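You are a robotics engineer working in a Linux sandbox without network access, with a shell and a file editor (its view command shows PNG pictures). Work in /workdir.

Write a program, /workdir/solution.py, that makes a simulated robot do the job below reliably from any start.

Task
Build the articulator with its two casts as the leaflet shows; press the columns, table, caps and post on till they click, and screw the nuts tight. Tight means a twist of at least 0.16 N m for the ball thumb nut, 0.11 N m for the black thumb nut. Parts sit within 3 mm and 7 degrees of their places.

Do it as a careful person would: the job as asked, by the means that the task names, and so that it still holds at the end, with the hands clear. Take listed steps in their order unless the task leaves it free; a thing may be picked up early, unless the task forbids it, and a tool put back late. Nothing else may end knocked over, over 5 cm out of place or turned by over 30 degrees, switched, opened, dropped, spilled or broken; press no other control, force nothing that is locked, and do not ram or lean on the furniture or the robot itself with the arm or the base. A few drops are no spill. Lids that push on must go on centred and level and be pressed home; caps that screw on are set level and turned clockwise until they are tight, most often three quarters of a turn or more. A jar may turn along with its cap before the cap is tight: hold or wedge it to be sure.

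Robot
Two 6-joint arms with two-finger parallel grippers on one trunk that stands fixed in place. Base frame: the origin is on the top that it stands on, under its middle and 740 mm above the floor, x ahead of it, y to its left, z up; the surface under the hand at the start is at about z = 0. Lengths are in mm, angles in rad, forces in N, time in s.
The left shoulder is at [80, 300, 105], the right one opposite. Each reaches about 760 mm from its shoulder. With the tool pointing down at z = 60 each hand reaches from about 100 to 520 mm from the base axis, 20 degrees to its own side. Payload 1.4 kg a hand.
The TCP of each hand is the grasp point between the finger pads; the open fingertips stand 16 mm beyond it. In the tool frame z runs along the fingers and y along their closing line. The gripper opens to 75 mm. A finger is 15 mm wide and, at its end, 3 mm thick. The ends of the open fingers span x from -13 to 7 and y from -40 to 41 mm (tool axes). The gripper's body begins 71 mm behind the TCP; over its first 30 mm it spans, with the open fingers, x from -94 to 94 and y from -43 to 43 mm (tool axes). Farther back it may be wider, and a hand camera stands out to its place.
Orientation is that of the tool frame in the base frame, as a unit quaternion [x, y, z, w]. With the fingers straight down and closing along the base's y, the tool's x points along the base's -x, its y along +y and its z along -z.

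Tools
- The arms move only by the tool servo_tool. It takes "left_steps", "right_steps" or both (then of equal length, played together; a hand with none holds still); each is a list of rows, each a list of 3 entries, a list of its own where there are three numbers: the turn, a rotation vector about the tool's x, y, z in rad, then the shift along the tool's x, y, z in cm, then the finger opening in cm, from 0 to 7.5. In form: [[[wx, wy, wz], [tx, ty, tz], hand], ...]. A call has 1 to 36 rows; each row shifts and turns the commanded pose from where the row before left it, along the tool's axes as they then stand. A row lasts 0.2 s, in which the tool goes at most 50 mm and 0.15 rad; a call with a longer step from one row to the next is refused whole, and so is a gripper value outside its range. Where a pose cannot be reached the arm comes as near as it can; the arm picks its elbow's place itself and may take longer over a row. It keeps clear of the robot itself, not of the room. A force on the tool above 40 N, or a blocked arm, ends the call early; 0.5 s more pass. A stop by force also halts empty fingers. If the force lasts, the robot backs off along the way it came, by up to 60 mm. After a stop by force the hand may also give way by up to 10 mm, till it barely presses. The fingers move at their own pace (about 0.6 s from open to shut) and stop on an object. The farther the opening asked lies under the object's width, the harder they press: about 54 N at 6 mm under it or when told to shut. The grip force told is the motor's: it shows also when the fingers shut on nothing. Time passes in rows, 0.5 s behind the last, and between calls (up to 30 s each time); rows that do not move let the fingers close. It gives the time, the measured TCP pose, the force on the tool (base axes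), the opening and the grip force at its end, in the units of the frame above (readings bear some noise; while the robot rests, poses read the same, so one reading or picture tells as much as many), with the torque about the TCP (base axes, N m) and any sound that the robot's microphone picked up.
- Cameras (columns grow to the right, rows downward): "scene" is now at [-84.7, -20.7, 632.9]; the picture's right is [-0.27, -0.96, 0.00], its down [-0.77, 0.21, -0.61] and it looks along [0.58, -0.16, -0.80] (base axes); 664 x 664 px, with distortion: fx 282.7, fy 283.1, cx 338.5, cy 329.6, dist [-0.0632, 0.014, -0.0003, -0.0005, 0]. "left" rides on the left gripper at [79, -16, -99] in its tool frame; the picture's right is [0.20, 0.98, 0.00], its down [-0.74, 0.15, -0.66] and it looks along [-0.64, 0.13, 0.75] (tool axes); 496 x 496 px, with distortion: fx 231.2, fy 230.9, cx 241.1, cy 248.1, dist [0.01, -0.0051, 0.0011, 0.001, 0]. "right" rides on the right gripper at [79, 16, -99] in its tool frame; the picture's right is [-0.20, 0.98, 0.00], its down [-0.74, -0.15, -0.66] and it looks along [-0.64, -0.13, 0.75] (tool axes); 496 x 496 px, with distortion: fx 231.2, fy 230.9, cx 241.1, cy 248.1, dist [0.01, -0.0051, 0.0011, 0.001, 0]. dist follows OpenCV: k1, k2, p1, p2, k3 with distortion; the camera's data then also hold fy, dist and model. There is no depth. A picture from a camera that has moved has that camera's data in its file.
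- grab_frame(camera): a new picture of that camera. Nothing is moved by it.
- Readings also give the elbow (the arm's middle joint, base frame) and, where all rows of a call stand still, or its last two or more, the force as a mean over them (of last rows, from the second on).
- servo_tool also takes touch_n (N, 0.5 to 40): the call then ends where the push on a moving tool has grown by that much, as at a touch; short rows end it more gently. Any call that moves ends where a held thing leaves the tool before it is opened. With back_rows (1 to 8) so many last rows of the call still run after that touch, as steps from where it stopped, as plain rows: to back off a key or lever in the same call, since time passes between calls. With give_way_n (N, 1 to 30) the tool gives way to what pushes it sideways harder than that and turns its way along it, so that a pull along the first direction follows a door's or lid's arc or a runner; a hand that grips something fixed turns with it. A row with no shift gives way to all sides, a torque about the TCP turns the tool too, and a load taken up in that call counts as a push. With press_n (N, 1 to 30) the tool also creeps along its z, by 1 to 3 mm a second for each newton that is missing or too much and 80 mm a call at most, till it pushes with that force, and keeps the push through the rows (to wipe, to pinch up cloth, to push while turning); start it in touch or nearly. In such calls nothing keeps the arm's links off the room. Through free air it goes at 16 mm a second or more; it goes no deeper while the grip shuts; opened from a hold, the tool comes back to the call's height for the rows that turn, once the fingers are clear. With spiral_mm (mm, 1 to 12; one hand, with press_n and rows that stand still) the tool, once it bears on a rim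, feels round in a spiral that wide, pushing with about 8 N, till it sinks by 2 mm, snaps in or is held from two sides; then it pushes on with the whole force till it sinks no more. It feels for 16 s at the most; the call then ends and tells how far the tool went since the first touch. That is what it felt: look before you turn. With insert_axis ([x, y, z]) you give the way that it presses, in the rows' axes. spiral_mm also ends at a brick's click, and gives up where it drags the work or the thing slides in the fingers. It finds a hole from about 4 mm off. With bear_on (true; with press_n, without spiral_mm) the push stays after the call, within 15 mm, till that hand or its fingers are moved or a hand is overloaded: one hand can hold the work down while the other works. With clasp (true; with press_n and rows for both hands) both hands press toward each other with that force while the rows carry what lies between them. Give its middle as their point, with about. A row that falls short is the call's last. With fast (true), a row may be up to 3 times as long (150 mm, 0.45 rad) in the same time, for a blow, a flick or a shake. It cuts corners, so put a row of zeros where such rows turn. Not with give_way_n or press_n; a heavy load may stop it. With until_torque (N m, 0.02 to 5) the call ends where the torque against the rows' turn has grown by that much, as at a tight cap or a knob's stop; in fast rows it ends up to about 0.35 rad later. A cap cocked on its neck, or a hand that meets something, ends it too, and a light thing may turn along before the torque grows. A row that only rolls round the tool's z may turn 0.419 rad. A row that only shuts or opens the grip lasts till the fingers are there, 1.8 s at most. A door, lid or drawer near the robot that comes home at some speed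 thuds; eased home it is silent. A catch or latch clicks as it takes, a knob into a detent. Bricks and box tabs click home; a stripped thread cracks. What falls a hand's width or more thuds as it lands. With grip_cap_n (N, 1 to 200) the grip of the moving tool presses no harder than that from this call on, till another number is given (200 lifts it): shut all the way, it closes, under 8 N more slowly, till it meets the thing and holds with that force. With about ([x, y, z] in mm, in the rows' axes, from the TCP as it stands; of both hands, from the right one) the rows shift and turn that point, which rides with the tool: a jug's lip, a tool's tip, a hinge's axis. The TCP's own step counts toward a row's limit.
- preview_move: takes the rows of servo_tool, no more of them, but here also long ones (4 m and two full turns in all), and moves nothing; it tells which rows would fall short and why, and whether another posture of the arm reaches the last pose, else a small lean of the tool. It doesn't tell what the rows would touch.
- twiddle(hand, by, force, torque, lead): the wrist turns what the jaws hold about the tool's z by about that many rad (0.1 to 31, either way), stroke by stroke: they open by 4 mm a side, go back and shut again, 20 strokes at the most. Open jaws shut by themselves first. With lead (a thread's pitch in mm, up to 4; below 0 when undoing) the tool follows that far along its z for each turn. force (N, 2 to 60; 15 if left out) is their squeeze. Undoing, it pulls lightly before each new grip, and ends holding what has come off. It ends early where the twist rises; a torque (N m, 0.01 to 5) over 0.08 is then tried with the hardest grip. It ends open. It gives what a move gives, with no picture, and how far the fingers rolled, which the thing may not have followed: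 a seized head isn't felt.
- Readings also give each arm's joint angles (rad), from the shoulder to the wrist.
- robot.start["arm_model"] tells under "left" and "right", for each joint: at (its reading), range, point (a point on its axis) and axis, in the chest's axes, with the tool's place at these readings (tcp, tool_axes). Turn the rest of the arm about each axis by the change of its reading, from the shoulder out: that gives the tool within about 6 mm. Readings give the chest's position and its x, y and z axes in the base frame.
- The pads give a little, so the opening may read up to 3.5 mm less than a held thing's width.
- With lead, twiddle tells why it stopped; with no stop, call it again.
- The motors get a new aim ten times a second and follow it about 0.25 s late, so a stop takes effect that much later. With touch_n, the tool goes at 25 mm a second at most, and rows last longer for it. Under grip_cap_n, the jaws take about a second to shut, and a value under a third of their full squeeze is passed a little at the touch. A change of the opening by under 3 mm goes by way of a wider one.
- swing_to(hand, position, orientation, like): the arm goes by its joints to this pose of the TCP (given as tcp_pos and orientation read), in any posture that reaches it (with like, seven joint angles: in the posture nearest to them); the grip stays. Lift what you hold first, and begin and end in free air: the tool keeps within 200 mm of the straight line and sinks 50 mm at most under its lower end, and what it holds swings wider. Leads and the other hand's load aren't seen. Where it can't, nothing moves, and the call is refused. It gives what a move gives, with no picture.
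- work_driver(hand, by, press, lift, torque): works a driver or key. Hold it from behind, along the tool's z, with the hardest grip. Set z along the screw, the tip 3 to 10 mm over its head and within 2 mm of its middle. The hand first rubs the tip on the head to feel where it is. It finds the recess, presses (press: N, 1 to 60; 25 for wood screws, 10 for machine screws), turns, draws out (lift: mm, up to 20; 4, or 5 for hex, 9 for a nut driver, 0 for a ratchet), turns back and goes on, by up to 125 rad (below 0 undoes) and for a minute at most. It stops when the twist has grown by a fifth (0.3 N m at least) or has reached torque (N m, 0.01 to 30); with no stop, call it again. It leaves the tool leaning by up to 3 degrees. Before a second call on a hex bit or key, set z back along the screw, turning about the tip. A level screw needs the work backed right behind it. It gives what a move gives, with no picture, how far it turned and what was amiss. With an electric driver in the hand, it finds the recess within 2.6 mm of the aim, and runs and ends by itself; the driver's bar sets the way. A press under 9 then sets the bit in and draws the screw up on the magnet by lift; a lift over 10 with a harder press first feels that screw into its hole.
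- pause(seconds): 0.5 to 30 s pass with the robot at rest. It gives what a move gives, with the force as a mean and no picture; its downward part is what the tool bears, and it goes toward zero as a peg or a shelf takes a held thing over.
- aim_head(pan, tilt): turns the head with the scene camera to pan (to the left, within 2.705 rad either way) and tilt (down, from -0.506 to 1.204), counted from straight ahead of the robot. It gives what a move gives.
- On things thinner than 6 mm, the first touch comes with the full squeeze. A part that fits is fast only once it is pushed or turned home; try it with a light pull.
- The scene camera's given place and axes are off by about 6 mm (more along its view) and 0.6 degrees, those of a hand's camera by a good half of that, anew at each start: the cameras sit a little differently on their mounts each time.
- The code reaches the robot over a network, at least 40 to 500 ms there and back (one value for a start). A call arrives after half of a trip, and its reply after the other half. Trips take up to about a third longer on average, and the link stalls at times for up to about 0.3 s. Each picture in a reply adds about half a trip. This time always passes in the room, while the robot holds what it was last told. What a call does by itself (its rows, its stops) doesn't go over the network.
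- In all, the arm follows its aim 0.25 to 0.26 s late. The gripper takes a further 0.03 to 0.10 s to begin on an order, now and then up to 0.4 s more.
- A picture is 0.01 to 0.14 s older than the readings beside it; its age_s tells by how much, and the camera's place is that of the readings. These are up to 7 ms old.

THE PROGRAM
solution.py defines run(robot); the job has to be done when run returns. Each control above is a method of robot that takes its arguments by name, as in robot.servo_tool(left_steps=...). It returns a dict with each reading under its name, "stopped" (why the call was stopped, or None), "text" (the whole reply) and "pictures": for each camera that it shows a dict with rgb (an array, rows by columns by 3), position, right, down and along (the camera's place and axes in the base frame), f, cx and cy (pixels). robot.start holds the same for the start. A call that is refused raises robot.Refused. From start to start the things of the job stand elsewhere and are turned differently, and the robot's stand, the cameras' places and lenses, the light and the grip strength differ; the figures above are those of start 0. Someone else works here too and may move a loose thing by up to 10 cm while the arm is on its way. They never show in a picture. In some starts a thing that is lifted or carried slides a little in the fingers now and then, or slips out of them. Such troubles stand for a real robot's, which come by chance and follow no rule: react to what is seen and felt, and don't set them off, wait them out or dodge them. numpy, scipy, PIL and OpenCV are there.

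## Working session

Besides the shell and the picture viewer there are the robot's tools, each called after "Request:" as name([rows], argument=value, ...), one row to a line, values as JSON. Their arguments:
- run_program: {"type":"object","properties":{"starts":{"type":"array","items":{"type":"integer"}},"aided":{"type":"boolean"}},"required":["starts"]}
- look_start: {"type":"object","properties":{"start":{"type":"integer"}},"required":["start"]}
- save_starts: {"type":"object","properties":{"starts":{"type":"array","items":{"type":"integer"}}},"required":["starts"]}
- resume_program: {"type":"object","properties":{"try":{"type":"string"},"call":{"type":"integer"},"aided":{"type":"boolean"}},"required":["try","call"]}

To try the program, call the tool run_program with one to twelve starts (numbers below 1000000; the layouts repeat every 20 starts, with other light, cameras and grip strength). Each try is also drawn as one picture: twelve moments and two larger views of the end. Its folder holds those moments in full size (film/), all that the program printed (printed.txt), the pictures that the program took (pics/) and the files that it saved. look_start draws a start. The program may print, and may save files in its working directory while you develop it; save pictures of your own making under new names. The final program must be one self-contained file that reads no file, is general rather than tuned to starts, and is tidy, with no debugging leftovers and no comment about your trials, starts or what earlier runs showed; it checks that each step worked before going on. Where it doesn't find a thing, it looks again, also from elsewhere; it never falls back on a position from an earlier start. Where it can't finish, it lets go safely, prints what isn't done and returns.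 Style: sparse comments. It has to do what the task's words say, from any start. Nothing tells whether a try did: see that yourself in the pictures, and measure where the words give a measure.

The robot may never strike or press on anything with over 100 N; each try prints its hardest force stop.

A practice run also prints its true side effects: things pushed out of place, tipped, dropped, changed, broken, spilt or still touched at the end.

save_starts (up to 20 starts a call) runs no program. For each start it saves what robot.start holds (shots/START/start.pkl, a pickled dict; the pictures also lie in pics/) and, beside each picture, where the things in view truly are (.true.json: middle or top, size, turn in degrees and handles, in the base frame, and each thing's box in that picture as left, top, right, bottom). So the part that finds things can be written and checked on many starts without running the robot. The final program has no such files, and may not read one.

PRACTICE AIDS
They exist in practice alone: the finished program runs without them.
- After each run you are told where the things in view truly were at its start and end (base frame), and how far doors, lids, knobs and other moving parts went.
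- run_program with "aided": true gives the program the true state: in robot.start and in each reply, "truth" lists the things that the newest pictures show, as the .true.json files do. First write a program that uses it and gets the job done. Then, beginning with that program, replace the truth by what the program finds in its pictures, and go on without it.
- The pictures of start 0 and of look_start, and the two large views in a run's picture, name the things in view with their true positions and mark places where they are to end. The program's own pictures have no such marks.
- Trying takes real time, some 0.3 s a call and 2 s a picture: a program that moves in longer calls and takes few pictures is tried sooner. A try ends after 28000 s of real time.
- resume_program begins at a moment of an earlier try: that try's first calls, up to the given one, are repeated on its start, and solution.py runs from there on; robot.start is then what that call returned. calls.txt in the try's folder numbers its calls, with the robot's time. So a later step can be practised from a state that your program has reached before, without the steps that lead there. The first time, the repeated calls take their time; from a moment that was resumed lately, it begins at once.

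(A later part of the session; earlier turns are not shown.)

```bash
cd /workdir; cat src/a_geom.py src/b_arm.py src/c_cam.py
```

```text
"""Builds the dental articulator of the leaflet.

Every part has a small solid model. The models' edges are fitted to the pictures in one Kalman
filter that also learns how far the arms and cameras lie from their readings.
Lengths are in mm. A part's frame has z up from its foot and x toward the articulator's hinge.
"""
import re
from collections import Counter, namedtuple
from functools import cached_property, lru_cache
from itertools import product

import cv2
import numpy as np
from scipy.spatial import ConvexHull
from scipy.spatial.transform import Rotation

HANDS = ('left', 'right')
UP = np.array([0., 0., 1.])


# ---------------------------------------------------------------- rigid motions

def rot(vector):
    return cv2.Rodrigues(np.asarray(vector, float))[0]


def rotvec(matrix):
    return cv2.Rodrigues(matrix[:3, :3])[0].ravel()


def cross(a, b):
    return a[..., [1, 2, 0]] * b[..., [2, 0, 1]] - a[..., [2, 0, 1]] * b[..., [1, 2, 0]]


def pose(position=(0, 0, 0), matrix=None):
    T = np.eye(4)
    T[:3, 3] = position
    if matrix is not None:
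        T[:3, :3] = matrix
    return T


def flat(x=0., y=0., z=0., yaw=0.):
    return pose((x, y, z), rot(UP * yaw))


def raised(T, height):
    return pose(T[:3, 3] + height * UP, T[:3, :3])


def inv(T):
    return pose(-T[:3, :3].T @ T[:3, 3], T[:3, :3].T)


def carry(T, points):
    return np.asarray(points, float) @ T[:3, :3].T + T[:3, 3]


def nudge(T, step):
    """T shifted by step[:3] and turned about its own origin by step[3:], both in outer axes."""
    return pose(T[:3, 3] + step[:3], rot(step[3:]) @ T[:3, :3])


def between(A, B):
    """The step that nudges A to B."""
    return np.concatenate([B[:3, 3] - A[:3, 3], rotvec(B[:3, :3] @ A[:3, :3].T)])


def skew(v):
    return np.array([[0, -v[2], v[1]], [v[2], 0, -v[0]], [-v[1], v[0], 0]])


def lever(offset):
    """Maps a step of a body about one point to the same step about a point at this offset."""
    A = np.eye(6)
    A[:3, 3:] = -skew(offset)
    return A


def turned(matrix):
    A = np.zeros((6, 6))
    A[:3, :3] = A[3:, 3:] = matrix[:3, :3]
    return A


def unit(v):
    return v / np.maximum(np.linalg.norm(v, axis=-1, keepdims=True), 1e-9)


def norm(v):
    return float(np.dot(v, v)) ** .5


def angle(a, b):
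    return np.arccos(np.clip(a @ b, -1, 1))


def toward(a, b, turn=None):
    """The rotation that takes the direction a to b, or only so far toward it."""
    return rot(unit(cross(a, b) + (0, 1e-7, 0)) * (angle(a, b) if turn is None else turn))


def yaw_of(T):
    return np.arctan2(T[1, 0], T[0, 0])


def tilt_of(T):
    return angle(T[:3, 2], UP)


def heading(vector):
    return np.arctan2(vector[1], vector[0])


def wrap(turn):
    return (turn + np.pi) % (2 * np.pi) - np.pi


# ---------------------------------------------------------------- solid models

def circle(radius, x=0., y=0., n=32):
    a = np.arange(n) * 2 * np.pi / n
    return np.c_[x + radius * np.cos(a), y + radius * np.sin(a)]


def rounded(x0, x1, y0, y1, radius):
    corners = ((x1, y1, -1, -1), (x0, y1, 1, -1), (x0, y0, 1, 1), (x1, y0, -1, 1))
    return np.array([(x + radius * (i + np.cos(a)), y + radius * (j + np.sin(a)))
                     for k, (x, y, i, j) in enumerate(corners)
                     for a in (k + np.linspace(0, 1, 5)) * np.pi / 2])


def mirrored(half):
    """A counter-clockwise outline from its left half, listed from the rear to the front."""
    return np.array(list(half) + [(x, -y) for x, y in half[::-1] if y], float)


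def box(x0, x1, y0, y1, z0, z1):
    return np.array(list(product((x0, x1), (y0, y1), (z0, z1))), float)


def thinned(points, cell):
    return np.unique(np.floor(points / cell), axis=0, return_index=True)[1]


Solid = namedtuple('Solid', 'planes middle radius colour hull pad')


class Shape:
    """Convex solids, and sample points on every edge that a picture could show."""

    def __init__(self, spacing=2.):
        self.spacing, self.solids, self.rows = spacing, [], [np.empty((0, 13))]

    def hull(self, points, colour='black', pad=0.):
        """A convex solid; pad is the room that it wants around it."""
        hull = ConvexHull(points)
        middle = (hull.min_bound + hull.max_bound) / 2
        self.solids.append(Solid(np.unique(np.round(hull.equations, 5), axis=0), middle,
                                 np.linalg.norm(hull.points - middle, axis=1).max(), colour, hull, pad))
        return self

    def edges(self, a, b, n1, n2, sharp):
        """Edges from a to b between faces n1 and n2; blunt ones show only on the outline."""
        a, b, n1, n2 = np.broadcast_arrays(*map(np.atleast_2d, (a, b, n1, n2)))
        length = np.linalg.norm(b - a, axis=1)
        count = np.ceil(length / self.spacing).astype(int)
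        i = np.repeat(np.arange(len(a)), count)
        share = (np.arange(len(i)) - (np.cumsum(count) - count)[i] + 0.5) / count[i]
        self.rows.append(np.c_[a[i] + (b - a)[i] * share[:, None], ((b - a) / count[:, None])[i],
                               n1[i], n2[i], np.broadcast_to(sharp, len(a))[i]])
        return self

    def loft(self, levels, colour, rims=None):
        """A solid through outlines [(z, polygon)]; rims lists the outlines that show as edges."""
        V = np.array([np.c_[p, np.full(len(p), z)] for z, p in levels])
        ahead = np.roll(V, -1, axis=1)
        faces = unit(cross(ahead[:-1] - V[:-1] + ahead[1:] - V[1:], V[1:] - V[:-1]))
        ends = np.broadcast_to(UP, (1,) + V.shape[1:])
        stack = np.concatenate([-ends, faces, ends])
        for k in range(len(V)):
            if rims is None or k in rims:
                self.edges(V[k], ahead[k], stack[k], stack[k + 1], True)
            elif 0 < k < len(V) - 1 or k == len(V) - 1:
                self.edges(V[k], ahead[k], stack[k], stack[k + 1], False)
        for k, side in enumerate(faces):
            self.edges(V[k], V[k + 1], np.roll(side, 1, axis=0), side, False)
        return self.hull(V.reshape(-1, 3), colour)

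    def prism(self, outline, z0, z1, colour, rims=None):
        return self.loft([(z0, outline), (z1, outline)], colour, rims)

    def lathe(self, profile, colour, x=0., y=0., rims=None):
        n = 32 if max(r for r, _ in profile) > 5 else 16
        return self.loft([(z, circle(r, x, y, n)) for r, z in profile], colour, rims)

    def rod(self, radius, z0, z1, colour, x=0., y=0., rims=None):
        return self.lathe([(radius, z0), (radius, z1)], colour, x, y, rims)

    def peg(self, radius, z0, z1, x=0., y=0., colour='steel', nose=3.):
        return self.lathe([(radius, z0), (radius, z1 - nose), (radius * .5, z1)], colour, x, y, rims=())

    def hole(self, radius, heights, x=0., y=0.):
        """Circles on upper faces, or at z = 0 on the underside."""
        for z in heights:
            rim = circle(radius, x, y, 16 if radius < 6 else 40)
            rim, normal = np.c_[rim, np.full(len(rim), z)], UP if z else -UP
            self.edges(rim, np.roll(rim, -1, axis=0), normal, normal, True)
        return self

    def done(self):
        rows = np.concatenate(self.rows)
        self.point, self.step, self.n1, self.n2 = (rows[:, i:i + 3] for i in (0, 3, 6, 9))
        self.sharp = rows[:, 12] > 0
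        self.corners = np.concatenate([s.hull.points for s in self.solids])
        self.low, self.high = self.corners.min(0), self.corners.max(0)
        self.middle, self.colours = (self.low + self.high) / 2, sorted({s.colour for s in self.solids})
        self.radius = np.linalg.norm(self.corners - self.middle, axis=1).max()
        self.reversal = pose(2 * self.solids[0].middle[2] * UP, rot((np.pi, 0, 0)))
        return self

    @cached_property
    def skin(self):
        """Points all over the surface, their normals and their colours."""
        found, chance = [], np.random.default_rng(0)
        for k, solid in enumerate(self.solids):
            a, b, c = solid.hull.points[solid.hull.simplices].transpose(1, 0, 2)
            area = np.linalg.norm(cross(b - a, c - a), axis=1) / 2
            i = chance.choice(len(area), int(area.sum() / self.spacing ** 2) + 8, p=area / area.sum())
            u, v, w = chance.dirichlet(np.ones(3), len(i)).T[..., None]
            found.append(np.c_[u * a[i] + v * b[i] + w * c[i], solid.hull.equations[i, :3], np.full(len(i), k)])
        found = np.concatenate(found)
        for solid in self.solids:
            found = found[((found[:, :3] + .3 * found[:, 3:6]) @ solid.planes[:, :3].T + solid.planes[:, 3]).max(1) > 0]
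        found = found[thinned(found[:, :3], 2 * self.spacing)]
        return found[:, :3], found[:, 3:6], np.array([s.colour for s in self.solids])[found[:, 6].astype(int)]

    @cached_property
    def colour(self):
        """The colour that shows most from above."""
        colours, counts = np.unique(self.skin[2][self.skin[1][:, 2] > -.5], return_counts=True)
        return colours[counts.argmax()]

    @cached_property
    def outermost(self):
        return self.corners[ConvexHull(self.corners).vertices]

    @cached_property
    def cloud(self):
        points = np.r_[self.corners, self.point, self.skin[0]]
        return points[thinned(points, 2 * self.spacing)]

    @cached_property
    def centre(self):
        """The centre of mass."""
        corners = np.concatenate([np.insert(s.hull.points[s.hull.simplices], 0, s.hull.points.mean(0), axis=1) for s in self.solids])
        return np.average(corners.mean(1), axis=0, weights=abs(np.linalg.det(corners[:, 1:] - corners[:, :1])))

    @cached_property
    def footings(self):
        """The upward directions, in the shape's frame, in which it can rest on level ground."""
        planes = np.unique(np.round(ConvexHull(self.corners).equations, 4), axis=0)
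        height = -planes[:, :3] @ self.centre - planes[:, 3]
        feet = self.centre + height[:, None] * planes[:, :3]
        return -unit(planes[((feet @ planes[:, :3].T + planes[:, 3]).max(1) < .02) & (height < 40), :3])

    def settle(self, up):
        """The footing to which the shape tips when it is let go with this direction upward."""
        arms = self.corners - self.centre
        for _ in range(60):
            foot = arms[(arms @ up).argmin()]
            up = unit(up + .04 * unit(foot - (foot @ up) * up))
        return self.footings[(self.footings @ up).argmax()]

    def lying(self, matrix):
        """The pose with these axes in which the shape touches z = 0 with its middle over the origin."""
        return pose(-(matrix @ self.middle) * (1, 1, 0) - (self.corners @ matrix[2]).min() * UP, matrix)

    def showing(self, eye):
        """Indices of the samples that lie on an edge as seen from eye."""
        view = unit(eye - self.point)
        a, b = (self.n1 * view).sum(1), (self.n2 * view).sum(1)
        return np.flatnonzero((a * b < 0) | (self.sharp & (a > .1) & (b > .1)))

    def hides(self, eye, points, margin=-0.25):
        return self.sight(eye, points, margin) < 1

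    def sight(self, eye, points, margin):
        """Which share of the way from eye to each point is free of the shape."""
        free, ray = np.ones(len(points)), points - eye
        way = unit(ray)

        def near(index, middle, radius):
            along = way[index] @ (middle - eye)
            return index[(middle - eye) @ (middle - eye) - along ** 2 < (radius + max(margin, 0)) ** 2]

        close = near(np.arange(len(points)), self.middle, self.radius)
        for planes, middle, radius, *_ in self.solids if len(close) else ():
            i = near(close, middle, radius)
            if len(i):
                rate = ray[i] @ planes[:, :3].T
                t = (margin - planes[:, :3] @ eye - planes[:, 3]) / np.where(abs(rate) < 1e-9, 1e-9, rate)
                enter = np.where(rate < -1e-9, t, 0).max(1)
                free[i] = np.where((enter > 0) & (enter < np.minimum(np.where(rate >= -1e-9, t, 1).min(1), free[i])), enter, free[i])
        return free

    def distance(self, points, reach=25.):
        """A lower bound of the points' least distance from the padded shape."""
        least = reach
        points = points[((points > self.low - reach - 10) & (points < self.high + reach + 10)).all(1)]
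        for solid in self.solids if len(points) else ():
            near = points[((points - solid.middle) ** 2).sum(1) < (solid.radius + solid.pad + max(least, 0)) ** 2]
            if len(near):
                least = min(least, (near @ solid.planes[:, :3].T + solid.planes[:, 3]).max(1).min() - solid.pad)
        return least

# ---------------------------------------------------------------- arm kinematics

class Chain:
    """The six turning joints of one arm."""
    JOINTS = [0, 1, 3, 4, 5, 6]
    MASSES = np.array([1.4, 1., .8, .8]) * (np.arange(6)[:, None] <= (1, 2, 3, 5))

    def __init__(self, model, chest):
        self.at, self.range, self.point, axis = (np.array(model[k], float)[self.JOINTS]
                                                 for k in ('at', 'range', 'point', 'axis'))
        self.axis, self.point = unit(axis), self.point + chest
        u, _, v = np.linalg.svd(np.array(model['tool_axes'], float).T)
        self.tool = pose(np.array(model['tcp']) + chest, u @ v)
        self.twist = np.zeros((6, 4, 4))
        self.twist[:, :3, :3], self.twist[:, :3, 3] = [skew(a) for a in self.axis], cross(self.point, self.axis)

    def forward(self, q):
        """The tool's pose, its Jacobian, and a point on each joint's axis."""
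        turn = (q - self.at)[:, None, None]
        links = np.eye(4) + np.sin(turn) * self.twist + (1 - np.cos(turn)) * (self.twist @ self.twist)
        for i in range(1, 6):
            links[i] = links[i - 1] @ links[i]
        axes = (links[:, :3, :3] @ self.axis[:, :, None])[..., 0]
        points = (links[:, :3, :3] @ self.point[:, :, None])[..., 0] + links[:, :3, 3]
        T = links[5] @ self.tool
        return T, np.concatenate([cross(axes, T[:3, 3] - points).T, axes.T]), points

    def solve(self, T, q=None):
        """Joint angles for the pose, or None where the arm is too short."""
        if q is None:
            q = np.array([0, .3, 1.6, 1., np.pi / 2, 0])
            out = carry(T, (-43, 0, -167)) - self.point[0]
            q[0] = np.arctan2(out[1], out[0]) * self.axis[0, 2]
            now, J, _ = self.forward(q)
            x = T[:3, 0] - J[3:, 5] * (J[3:, 5] @ T[:3, 0])
            q[5] = np.arctan2(cross(now[:3, 0], x) @ J[3:, 5], now[:3, 0] @ x)
        for _ in range(16):
            now, J, _ = self.forward(q)
            error = between(now, T)
            if norm(error[:3]) < .02 and norm(error[3:]) < 1e-4:
                return q if q[2] > .3 else None
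            step = np.linalg.solve(J + 1e-6 * np.eye(6), error)
            if q[2] < .1:
                break
            q = q + step * min(1, .5 / abs(step).max())
        return None

    def room(self, q):
        """How far the joints are from their ends."""
        return -1. if q is None else min((q - self.range[:, 0]).min(), (self.range[:, 1] - q).min())

    def weight(self, q):
        """Roughly the torque of gravity on each joint, in N m."""
        T, J, points = self.forward(q)
        centres = np.array([(points[1] + points[2]) / 2, (points[2] + points[3]) / 2, points[4], carry(T, (-43, 0, -90))])
        return (cross(self.MASSES @ centres - self.MASSES.sum(1)[:, None] * points, UP) * J[3:].T).sum(1) * -.0098

# ---------------------------------------------------------------- pictures

# Redness and yellowness with their spreads, and the range of brightness, in the light that makes the board BOARD_COLOUR.
TINTS = {'black': (1, -1.5, 2.2, 3, 0, 62), 'blue': (-10, -40, 5, 11, 10, 110), 'board': (-3, -9, 2.2, 3, 35, 110),
         'brass': (6, 17, 4, 8, 18, 170), 'green': (-24, 8, 7, 4.5, 20, 170), 'orange': (20, 25, 6, 7, 35, 180),
         'pink': (27, 7, 7, 4.5, 25, 160), 'red': (37, 18, 11, 6.5, 10, 140), 'sand': (4, 12, 2.5, 4, 55, 200),
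         'sky': (-3, -6, 3, 5, 30, 180), 'steel': (0, -2.5, 3, 3.5, 45, 300), 'teal': (-25, -15, 8, 4.5, 25, 180),
         'white': (0, -1, 2.5, 3.5, 62, 300), 'wood': (7.5, 11, 2.2, 3.5, 40, 150), 'yellow': (6, 31, 4, 8, 50, 190)}
BOARD_COLOUR = np.array([62., 70., 88.])


class Picture:
    """One camera frame with its lens, and the edge measures that the fitting needs."""
    BINS = 8

    def __init__(self, data):
        self.rgb = np.asarray(data['rgb'])
        self.size = self.rgb.shape[0]
        self.focal = np.array([data['f'], data.get('fy', data['f'])], np.float32)
        self.centre = np.array([data['cx'], data['cy']], np.float32)
        self.dist = np.array(data.get('dist', np.zeros(5)), np.float32)
        u, _, v = np.linalg.svd(np.array([data['right'], data['down'], data['along']], float).T)
        self.told = pose(data['position'], u @ v)
        self.image = cv2.GaussianBlur(self.rgb.astype(np.float32), (0, 0), 0.6)
        self.balance(np.array([128, 130, 134]) / np.median(self.image[::4, ::4].reshape(-1, 3), axis=0))

    def project(self, local):
        x, y = np.moveaxis(local[..., :2] / np.maximum(local[..., 2:], 1.), -1, 0)
        k1, k2, p1, p2, _ = self.dist
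        r2 = np.minimum(x * x + y * y, 4.)
        gain = 1 + r2 * (k1 + k2 * r2)
        return np.stack([x * gain + 2 * p1 * x * y + p2 * (r2 + 2 * x * x),
                         y * gain + p1 * (r2 + 2 * y * y) + 2 * p2 * x * y], -1) * self.focal + self.centre

    def inside(self, pixels, border=5):
        return ((pixels > border) & (pixels < self.size - 1 - border)).all(-1)

    def sample(self, pixels, how=cv2.INTER_LINEAR):
        grid = np.asarray(pixels, np.float32)
        grid = grid.reshape(len(grid), -1, 2)
        out = [cv2.remap(self.image, g, None, how, borderMode=cv2.BORDER_REPLICATE)
               for g in np.array_split(grid, len(grid) // 30000 + 1)]
        return np.concatenate(out).reshape(np.shape(pixels)[:-1] + (3,))

    def cells(self, pixels):
        u, v = np.moveaxis(np.clip(pixels + .5, 0, self.size - 1).astype(np.int32), -1, 0)
        return v * self.size + u

    def balance(self, gain):
        r, g, b = (self.image * gain.astype(np.float32)).reshape(-1, 3).T
        total = r + g + b
        self.hues, self.maps = (100 * (r - g) / (total + 30), 50 * (r + g - 2 * b) / (total + 30), total / 3), {}

    def tint(self, colour):
        """How well every pixel fits a colour (0 to 1)."""
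        if colour not in self.maps:
            (a, b, light), (a0, b0, da, db, dark, bright) = self.hues, TINTS[colour]
            off = ((a - a0) / da) ** 2 + ((b - b0) / db) ** 2 + (np.maximum(np.maximum(dark - light, light - bright), 0) / 8) ** 2
            self.maps[colour] = 1 / (1 + (off / 3) ** 2)
        return self.maps[colour]

    def tint_score(self, pixels, colours):
        cells = self.cells(pixels)
        return sum(self.tint(c)[cells[..., colours == c]].sum(-1) for c in set(colours)) / max(len(colours), 1)

    def edge_score(self, pixels, normals, weights, blur):
        bins = np.rint(np.arctan2(normals[..., 1], normals[..., 0]) / np.pi * self.BINS).astype(np.int32) % self.BINS
        return (self.edge_map(blur).ravel()[bins * self.size ** 2 + self.cells(pixels)] * weights).mean(-1)

    def edge_map(self, blur):
        """For each edge direction, how much every pixel looks like such an edge (0 to 1)."""
        if blur not in self.maps:
            gx, gy = (cv2.Sobel(self.image, cv2.CV_32F, *d, scale=1 / 8) for d in ((1, 0), (0, 1)))
            xx, xy, yy = (gx * gx).sum(2), (gx * gy).sum(2), (gy * gy).sum(2)
            size = np.sqrt(xx + yy)
            around = cv2.dilate(size, np.ones((3, 3)))
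            strength = size / (around + 4) * (size / (around + 1e-3)) ** 2
            way = np.arctan2(2 * xy, xx - yy)
            layers = [strength * np.maximum(np.cos(way - k * 2 * np.pi / self.BINS), 0) ** 2
                      for k in range(self.BINS)]
            grow = np.ones((2 * int(blur // 2) + 1,) * 2)
            self.maps[blur] = np.array([cv2.GaussianBlur(cv2.dilate(m.astype(np.float32), grow), (0, 0), .7 * blur)
                                        for m in layers])
        return self.maps[blur]

    def find_edges(self, pixels, normals, reach):
        """Offset along each normal to the likeliest edge, its strength and its step in brightness."""
        offsets = np.arange(-reach - 1, reach + 1.01, 0.5)
        along = normals[:, ::-1] * (1, -1)
        line = pixels[:, None] + offsets[None, :, None] * normals[:, None]
        profile = sum(self.sample(line + s * along[:, None], cv2.INTER_CUBIC) for s in (-.7, .7)) / 2
        slope = profile[:, 2:] - profile[:, :-2]
        size = np.linalg.norm(slope, axis=2)
        mid, before, after = size[:, 1:-1], size[:, :-2], size[:, 2:]
        offsets = offsets[2:-2]
        peak = np.where((mid >= before) & (mid > after), mid, 0)
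        k = (np.sqrt(peak) * np.exp(-.5 * (offsets / (.6 * reach)) ** 2)).argmax(1)
        i = np.arange(len(k))
        bend = np.minimum(before[i, k] + after[i, k] - 2 * mid[i, k], -1e-6)
        offset = offsets[k] + np.clip(.25 * (before[i, k] - after[i, k]) / bend, -.25, .25)
        near, far = profile[i, np.maximum(k - 1, 0)], profile[i, np.minimum(k + 5, profile.shape[1] - 1)]
        contrast = (far - near).sum(1) / ((far + near).sum(1) + 1)
        return offset, peak[i, k], contrast
```

```bash
cd /workdir; cat src/d_parts.py src/e_world.py
```

```text
# ---------------------------------------------------------------- the kit and the hands

PLATE = mirrored([(27.4, 22), (17.95, 31.9), (-7.95, 27.9), (-23.35, 14.95), (-27.35, 0)])
ARCH = mirrored([(21.8, 24.5), (-7.5, 13.7), (-12, 10.4), (-14.8, 6.2), (-16, 2)])
SIDES = (1, -1)


def ridge(shape, half_width, z0, z1, colour, rims):
    """Adds a band that follows the dental arch."""
    way = unit(np.diff(ARCH, axis=0))
    normal = np.c_[way[:, 1], -way[:, 0]]
    mitre = (normal[1:] + normal[:-1]) / (1 + (normal[1:] * normal[:-1]).sum(1))[:, None]
    out = np.r_[normal[:1], mitre, normal[-1:]] * half_width
    line = {(side, z): np.c_[ARCH + side * out, np.full(len(ARCH), z)] for side in SIDES for z in (z0, z1)}
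    for i in range(len(way)):
        shape.hull(np.concatenate([points[i:i + 2] for points in line.values()]), colour)
    for (side, z), points in line.items() if rims else ():
        shape.edges(points[:-1], points[1:], side * np.c_[normal, np.zeros(len(way))], UP * np.sign(z - (z0 + z1) / 2), True)
    return shape


def base_shape():
    shape = Shape().prism(rounded(-21.3, 21.3, -74.8, 74.8, 8.6), 0, 17.4, 'white')
    shape.prism(mirrored([(-21.3, 45.7), (-79.7, 35.9), (-135.1, 20)]), 0, 17.4, 'white')
    for side, colour in zip(SIDES, ('red', 'blue')):
        shape.rod(14.5, 17, 17.5, colour, 0, 55 * side, rims=()).hole(14.5, [17.5], 0, 55 * side)
        shape.peg(4, 17.4, 31, 0, 55 * side)
    return shape.peg(3.6, 17.4, 25, -42).peg(2.6, 17.4, 25, -76).peg(3, 17.4, 26, -118)


def column_shape(colour):
    return Shape().rod(9.35, 0, 66.7, colour).peg(3, 66.7, 86)


def bar_shape():
    shape = Shape().prism(rounded(-10.9, 10.9, -67.9, 67.9, 6), 0, 10, 'steel')
    for y in (-55, -28, 28, 55):
        shape.hole(3.6, [10], 0, y)
    return shape


def ball_nut_shape():
    ball = [(5 * np.cos(a), 27.5 + 5 * np.sin(a)) for a in np.linspace(-1, 1.45, 9)]
    shape = Shape().rod(11.65, 0, 12.7, 'brass').lathe([(5.4, 12.7), (2.9, 16)], 'steel', rims=(0,))
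    return shape.rod(2.8, 16, 23.3, 'steel', rims=()).lathe(ball, 'steel', rims=())


def green_shape():
    shape = Shape().prism(PLATE, 0, 8.7, 'green').hole(4.2, [0, 8.7], 18).hole(3.2, [0, 8.7], -16)
    return shape.peg(3.1, 8.7, 15.8, 8, 16, 'green').peg(3.1, 8.7, 15.8, 8, -16, 'green')


def lower_shape():
    shape = Shape().prism(PLATE, 0, 14.4, 'white').prism(PLATE, 14.4, 27.2, 'sand', rims=(1,))
    return ridge(shape.hole(3.5, [0], 8, 16).hole(3.5, [0], 8, -16), 4.5, 27.2, 40, 'sand', False)


def upper_shape():
    shape = Shape().prism(PLATE, 12.7, 25.1, 'sky').prism(PLATE, 25.1, 39.6, 'white', rims=(1,))
    shape.peg(3.1, 39.6, 47, 8, 16, 'white').peg(3.1, 39.6, 47, 8, -16, 'white')
    return ridge(shape, 4.5, 0, 12.7, 'sky', False)


def orange_shape():
    shape = Shape().prism(PLATE, 0, 8.7, 'orange').hole(3.5, [0, 8.7], 8, 16).hole(3.5, [0, 8.7], 8, -16)
    return shape.peg(3, 8.7, 16.7, 19).peg(2.5, 8.7, 27, -5.6, nose=1)


def frame_shape():
    shape = Shape().prism(mirrored([(13, 67.9), (-13, 67.9)]), 0, 10, 'steel')
    shape.prism(mirrored([(-13, 22), (-129.9, 11.9)]), 0, 10, 'steel')
    shape.rows = [rows[(abs(rows[:, 0] + 13) > .01) | (abs(rows[:, 1]) > 21.99)] for rows in shape.rows]
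    for side in SIDES:
        shape.prism(rounded(-12.5, 12.5, 55 * side - 12.5, 55 * side + 12.5, 1.5), 10, 16.5, 'black')
        shape.peg(3, 16.5, 24.5, 0, 55 * side).hole(3.1, [0, 10], 0, 28 * side)
    return shape.peg(3, 10, 18).hole(4, [0, 10], -41).hole(4, [0, 10], -66).hole(4.6, [0, 10], -118)


def lock_pin_shape():
    return Shape().rod(6.9, 41, 57, 'yellow').lathe([(1.2, 0), (2.4, 3), (2.4, 41)], 'steel', rims=())


def incisal_pin_shape():
    shape = Shape().lathe([(1.5, 0), (3.9, 6), (3.9, 104)], 'steel', rims=())
    return shape.rod(6.9, 104, 122, 'steel').peg(3, 122, 130)


def knob_shape(radius, height, colour, chamfer=.05):
    return Shape().lathe([(radius, 0), (radius, height - chamfer), (radius - chamfer, height)], colour, rims=(0, 2)).hole(3.3, [0])


# A grip is its middle (x, y), the heights that the pads may cover, the closing direction (None: any) and the width.
Grip = namedtuple('Grip', 'x y low high way width')
# A part sits at seat on another, meets it depth mm earlier, and looks the same in so many turns (0: round).
Part = namedtuple('Part', 'shape on seat depth joint turns grips')


def round_part(shape, on, seat, depth, joint, low, high, width):
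    return Part(shape.done(), on, seat, depth, joint, 0, [Grip(0, 0, low, high, None, width)])


def plate_part(shape, on, seat, depth, low, high):
    return Part(shape.done(), on, seat, depth, 'rest', 1, [
        Grip(2, 3.7, low, high, .84, 61.2), Grip(2, -3.7, low, high, -.84, 61.2),
        Grip(0, 0, low, high, 0, 55), Grip(16.5, 0, low, high, np.pi / 2, 63.8)])


PARTS = {
    'red column': round_part(column_shape('red'), 'base', (0, 55, 18.3), 13, 'click', 40, 66, 18.8),
    'blue column': round_part(column_shape('blue'), 'base', (0, -55, 18.3), 13, 'click', 40, 66, 18.8),
    'cross bar': Part(bar_shape().done(), 'base', (0, 0, 85.8), 18.3, 'rest', 2, [Grip(0, 0, 1.8, 10, 0, 22)]),
    'left ball nut': round_part(ball_nut_shape(), 'red column', (0, 0, 77.7), 8.3, 'screw', 4, 12.5, 23.3),
    'right ball nut': round_part(ball_nut_shape(), 'blue column', (0, 0, 77.7), 8.3, 'screw', 4, 12.5, 23.3),
    'green plate': plate_part(green_shape(), 'base', (-60, 0, 18), 7.5, 1.8, 8.7),
    'incisal table': round_part(knob_shape(15.9, 11.8, 'black', 1), 'base', (-118, 0, 18), 8.5, 'click', 3.5, 11, 32),
    'lower cast': plate_part(lower_shape(), 'green plate', (0, 0, 8.8), 7.2, 17, 27),
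    'wax bite': Part(ridge(Shape(), 7.85, 0, 11, 'pink', True).done(), 'lower cast', (-1.5, 0, 36), 4, 'rest', 1,
                     [Grip(8, 19.4 * side, 2, 11, 1.924 * side, 15.8) for side in SIDES]),
    'upper cast': plate_part(upper_shape(), 'lower cast', (0, 0, 43), 4, 22, 39),
    'orange plate': plate_part(orange_shape(), 'upper cast', (0, 0, 39.7), 7.4, 1.8, 8.7),
    'upper frame': Part(frame_shape().done(), 'base', (0, 0, 118), 18, 'rest', 1, [Grip(-36, 0, 2, 10, np.pi / 2, 41)]),
    'black nut': round_part(knob_shape(14.6, 13.7, 'black', .75), 'orange plate', (-5.8, 0, 18.7), 8.3, 'screw', 4, 13, 29.3),
    'post': round_part(knob_shape(7.47, 32.9, 'white'), 'upper frame', (0, 0, 10), 8, 'click', 14, 32, 15),
    'left teal cap': round_part(knob_shape(11.05, 11.9, 'teal', .65), 'upper frame', (0, 55, 16.5), 8, 'click', 3.5, 11, 22.3),
    'right teal cap': round_part(knob_shape(11.05, 11.9, 'teal', .65), 'upper frame', (0, -55, 16.5), 8, 'click', 3.5, 11, 22.3),
    'incisal pin': round_part(incisal_pin_shape(), 'upper frame', (-118, 0, -88.4), 98.4, 'pin', 105, 122, 13.8),
    'left lock pin': round_part(lock_pin_shape(), 'upper frame', (0, 28, -31), 41, 'pin', 44, 57, 13.8),
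    'right lock pin': round_part(lock_pin_shape(), 'upper frame', (0, -28, -31), 41, 'pin', 44, 57, 13.8),
    'red cap': round_part(knob_shape(8.87, 11.9, 'red'), 'incisal pin', (0, 0, 122), 8, 'click', 3.5, 11, 17.8),
}
BOARD = Shape(5).prism(rounded(-149.6, 149.6, -349.6, 349.6, 12), -8, 0, 'board').done()
SHAPES = {'board': BOARD, 'base': base_shape().done(), 'rack': Shape().prism(rounded(-12, 12, -55, 55, 3.3), 0, 34, 'wood').done(),
          **{name: part.shape for name, part in PARTS.items()}}
TURNS = {'board': 2, 'base': 1, 'rack': 2, **{name: part.turns for name, part in PARTS.items()}}
PINS = [name for name, part in PARTS.items() if part.joint == 'pin']
PLAIN = ['incisal table', 'black nut', 'post', 'left teal cap', 'right teal cap', 'red cap']
RACK_HOLES = (-40, 0, 40)
THREAD = 6.6
TIGHT = {'left ball nut': .16, 'right ball nut': .16, 'black nut': .11}
COVERS = {'left ball nut': 'cross bar', 'lower cast': 'green plate', 'wax bite': 'lower cast', 'upper cast': 'wax bite',
          'orange plate': 'upper cast', 'upper frame': 'orange plate', 'black nut': 'upper frame', 'red cap': 'incisal pin'}


@lru_cache(None)
def rests(name):
    """The poses in which a thing can lie on level ground, upright first."""
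    ups, found = SHAPES[name].footings, [] if name in PINS else [UP]
    if TURNS[name] == 0:
        ups = np.c_[np.hypot(ups[:, 0], ups[:, 1]), 0 * ups[:, 0], ups[:, 2]]
    for up in ups[np.argsort(-ups[:, 2])]:
        if all(up @ other < .99 for other in found) and (up[2] > -.9 or name != 'cross bar'):
            found.append(up)
    return [SHAPES[name].lying(toward(up, UP)) for up in found]


FINGER = ((16.3, -4.7, 2.6), (2.9, -17, 4.9), (-11.6, -27, 7.4), (-49.4, -54, 23.3), (-60, -64, 26))


@lru_cache(None)
def hand_shape(hand, gap):
    """The gripper with its camera in the tool frame; the edges are the fingers' outlines."""
    shape, eye = Shape(), np.array([79., -16. if hand == 'left' else 16., -99.])
    for side in SIDES:
        slices = [box(back, 6.2, side * gap / 2, side * (gap / 2 + thick), z, z) for z, back, thick in FINGER]
        for near, far, pad in zip(slices, slices[1:], (0, 1.5, 2.5, 4)):
            shape.hull(np.r_[near, far], pad=pad)
        outline = np.array([(-26, 0, -10.1), (-17, 0, 2.9), (-4.7, 0, 16.3), (5, 0, 16.3), (6, 2.6, 16.3),
                            (6.35, 7.4, -11.65), (6.2, 23.3, -49.4)]) * (1, side, 1) + (0, side * gap / 2, 0)
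        i = np.array([0, 1, 3, 4, 5])
        shape.edges(outline[i], outline[i + 1], unit(eye), unit(eye), True)
    shape.hull(box(-88, 7, -gap / 2 - 26, gap / 2 + 26, -72, -59), pad=4).hull(box(-94, 8, -43, 43, -101, -59), pad=4)
    shape.hull(box(-80, -6, -37, 37, -215, -101), pad=8)
    shape.hull(np.r_[box(-17, 17, -18, 18, -22, 14) + eye, box(-6, -6, -12, 12, -150, -110)], pad=8)
    return shape.done()


# ---------------------------------------------------------------- the filter

def spread(shift, lift, tip, twist):
    """Standard deviations of a pose step: sideways, up, tipping and about the upright."""
    return np.array([shift, shift, lift, tip, tip, twist], float)


class Node:
    """A pose in the frame of a parent, with six error states from index on."""

    def __init__(self, name, index, shape=None):
        self.name, self.shape, self.states = name, shape, slice(index, index + 6)
        self.parent, self.local, self.known = None, np.eye(4), False


class World:
    """Where the things, hands and cameras truly are, with one covariance over all of it."""
    PLAY = np.array([.002, .002, .0025, .003, .003, .003])

    def __init__(self, start, shapes):
        names = list(shapes) + ['scene'] + [hand + end for hand in HANDS for end in (' camera', ' foot')]
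        self.nodes = {name: Node(name, 6 * i, shapes.get(name)) for i, name in enumerate(names)}
        self.errors = {hand: slice(6 * len(names) + 18 * i, 6 * len(names) + 18 * i + 18) for i, hand in enumerate(HANDS)}
        self.size = 6 * len(names) + 36
        self.cover = np.zeros((self.size, self.size))
        self.chains = {hand: Chain(start['arm_model'][hand], np.array(start['chest position'])) for hand in HANDS}
        self.joint_errors = {hand: np.zeros((3, 6)) for hand in HANDS}
        self.q, self.read, self.gap, self.mounts, self.located = {}, {}, {}, {}, {}
        self.sense(start)
        for hand in HANDS:
            self.joint_errors[hand][1, 3] = .005
            self.loosen(hand + ' foot', (8, 4, 3, .008, .014, 0), self.chains[hand].point[1])
            sigma = np.r_[.012, .018, .02, .038, .03, .04, 0, .0007, .0015, .006, .005, 0, self.PLAY]
            self.cover[self.errors[hand], self.errors[hand]] = np.diag(sigma ** 2)
            self.mounts[hand] = inv(self.read[hand]) @ Picture(start['pictures'][hand]).told
            self.put(hand + ' camera', hand, self.mounts[hand], (3.2, 2.2, 3.4, .005, .005, .005))

    def sense(self, reply):
        for hand in HANDS:
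            self.q.setdefault(hand, np.array(reply[hand + '_joint angles'])[Chain.JOINTS])
            T = pose(reply[hand + '_tcp_pos'], Rotation.from_quat(reply[hand + '_orientation']).as_matrix())
            self.follow(hand, T, np.array(reply[hand + '_joint angles'])[Chain.JOINTS])
            self.gap[hand] = reply[hand + '_finger_gap']

    def follow(self, hand, T, q):
        """Takes in a read pose. What the joints err beyond offset and sag fades as they travel."""
        exact = self.chains[hand].solve(T, q)
        q = exact if exact is not None and abs(exact - q).max() < .1 else q
        travel = abs(q - self.q[hand])
        keep = np.exp(-travel / .4 - travel.max() / .6 - .05 * (travel.max() > .002))
        play = np.arange(self.errors[hand].stop - 6, self.errors[hand].stop)
        self.joint_errors[hand] = self.joint_errors[hand] * [np.ones(6), np.ones(6), keep]
        self.cover[play] *= keep[:, None]
        self.cover[:, play] *= keep
        self.cover[play, play] += self.PLAY ** 2 * (1 - keep ** 2)
        self.read[hand], self.q[hand], self.located = T, q, {}

    def joints(self, hand, T, near=None):
        """The joint readings at which the hand truly has the pose T; None out of reach."""
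        q = self.chains[hand].solve(inv(self.nodes[hand + ' foot'].local) @ T, near)
        return None if q is None else q - self.slack(hand, q - self.joint_errors[hand][0])

    def tool(self, hand, q):
        """The true pose of the hand at the joint readings q, and its joints' places."""
        foot = self.nodes[hand + ' foot'].local
        T, _, joints = self.chains[hand].forward(q + self.slack(hand, q))
        return foot @ T, carry(foot, joints)

    def slack(self, hand, q):
        """How far the joints truly stand from the readings q."""
        offset, sag, play = self.joint_errors[hand]
        return offset + sag * self.chains[hand].weight(q) + play * np.exp(-abs(q - self.q[hand]).max() / .4)

    def at(self, name):
        return self.locate(name)[0]

    def locate(self, name):
        """The pose in the base frame and its Jacobian over the states."""
        if name not in self.located:
            self.located[name] = self.work_out(name)
        return self.located[name]

    def work_out(self, name):
        J = np.zeros((6, self.size))
        if name is None:
            return np.eye(4), J
        if name in HANDS:
            q, chain = self.q[name], self.chains[name]
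            T, Jq, _ = chain.forward(q + self.slack(name, q))
            foot, J = self.locate(name + ' foot')
            J = lever(foot[:3, :3] @ T[:3, 3]) @ J
            J[:, self.errors[name]] = turned(foot) @ np.c_[Jq, Jq * chain.weight(q), Jq]
            return foot @ T, J
        node = self.nodes[name]
        parent, J = self.locate(node.parent)
        T = parent @ node.local
        J = lever(T[:3, 3] - parent[:3, 3]) @ J
        J[:, node.states] = turned(parent)
        return T, J

    def relative(self, name, parent):
        (T, J), (P, Jp) = self.locate(name), self.locate(parent)
        return inv(P) @ T, turned(P).T @ (J - lever(T[:3, 3] - P[:3, 3]) @ Jp)

    def doubt(self, name, parent):
        J = self.relative(name, parent)[1]
        return np.sqrt(np.maximum(((J @ self.cover) * J).sum(1), 0))

    def put(self, name, parent, local, sigma):
        node = self.nodes[name]
        node.parent, node.local, node.known, self.located = parent, local, True, {}
        self.cover[node.states] = self.cover[:, node.states] = 0
        self.loosen(name, sigma)

    def forget(self, name):
        """Marks a thing as missing; it keeps its last place as a hint."""
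        self.attach(name, 'board')
        self.nodes[name].known = False

    def flip(self, name):
        node = self.nodes[name]
        A = lever(node.local[:3, :3] @ node.shape.reversal[:3, 3])
        node.local, self.located = node.local @ node.shape.reversal, {}
        self.cover[node.states] = A @ self.cover[node.states]
        self.cover[:, node.states] = self.cover[:, node.states] @ A.T

    def swap(self, one, other):
        a, b, order = self.nodes[one], self.nodes[other], np.arange(self.size)
        (a.parent, a.local, a.known), (b.parent, b.local, b.known) = (b.parent, b.local, b.known), (a.parent, a.local, a.known)
        order[np.r_[a.states, b.states]] = np.r_[b.states, a.states]
        self.cover, self.located = self.cover[np.ix_(order, order)], {}

    def loosen(self, name, sigma, about=(0, 0, 0), axes=np.eye(3)):
        node = self.nodes[name]
        A = lever(-node.local[:3, :3] @ np.asarray(about, float)) @ turned(axes)
        self.cover[node.states, node.states] += A @ np.diag(np.square(sigma)) @ A.T

    def loosen_alone(self, name, sigma):
        """Loosens a thing without what lies on it."""
        children = [n for n, node in self.nodes.items() if node.parent == name]
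        for child in children:
            self.attach(child, None)
        self.loosen(name, sigma)
        for child in children:
            self.attach(child, name)

    def attach(self, name, parent):
        node = self.nodes[name]
        node.local, J = self.relative(name, parent)
        node.parent, self.located = parent, {}
        self.cover[node.states] = J @ self.cover
        self.cover[:, node.states] = self.cover @ J.T

    def expect(self, name, parent, local, sigma):
        """Takes in that name lies about there in the parent's frame."""
        now, J = self.relative(name, parent)
        gain = self.cover @ J.T @ np.linalg.inv(J @ self.cover @ J.T + np.diag(np.square(sigma)))
        self.apply(gain @ between(now, local))
        self.cover = self.cover - gain @ J @ self.cover

    def apply(self, step):
        self.located = {}
        for node in self.nodes.values():
            node.local = nudge(node.local, step[node.states])
        for hand in HANDS:
            self.joint_errors[hand] = self.joint_errors[hand] + step[self.errors[hand]].reshape(3, 6)

    def save(self):
        return [(n.parent, n.local, n.known) for n in self.nodes.values()], dict(self.joint_errors), self.cover.copy()

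    def restore(self, saved):
        for node, state in zip(self.nodes.values(), saved[0]):
            node.parent, node.local, node.known = state
        self.joint_errors, self.cover, self.located = dict(saved[1]), saved[2].copy(), {}

    def things(self):
        return [name for name, node in self.nodes.items() if node.shape and self.known(name)]

    def known(self, name):
        return name not in self.nodes or (self.nodes[name].known and self.known(self.nodes[name].parent))

    def root(self, name):
        """The loose thing that name is a part of, or lies on."""
        parent = self.nodes[name].parent if name in self.nodes else None
        return self.root(parent) if parent in SHAPES and parent != 'board' else name

    def family(self, name):
        return [name] + [kin for n, node in self.nodes.items() if node.parent == name and node.known and node.shape for kin in self.family(n)]

    def shape(self, name):
        return hand_shape(name, round(self.gap[name])) if name in HANDS else self.nodes[name].shape

    def rods(self, hand, q=None):
        """The arm's links, each as two ends and a radius."""
        p = self.tool(hand, self.q[hand] if q is None else q)[1]
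        return [(p[0] - 60 * UP, p[1], 50), (p[1], p[2], 45), (p[2], p[3], 45), (p[3], p[5], 42)]

    def limbs(self, hand):
        shape, ball = Shape(8), unit(np.r_[box(-1, 1, -1, 1, -1, 1), np.eye(3), -np.eye(3)])
        for a, b, radius in self.rods(hand):
            shape.hull(np.r_[a + (radius + 12) * ball, b + (radius + 12) * ball])
        return shape.done()
```

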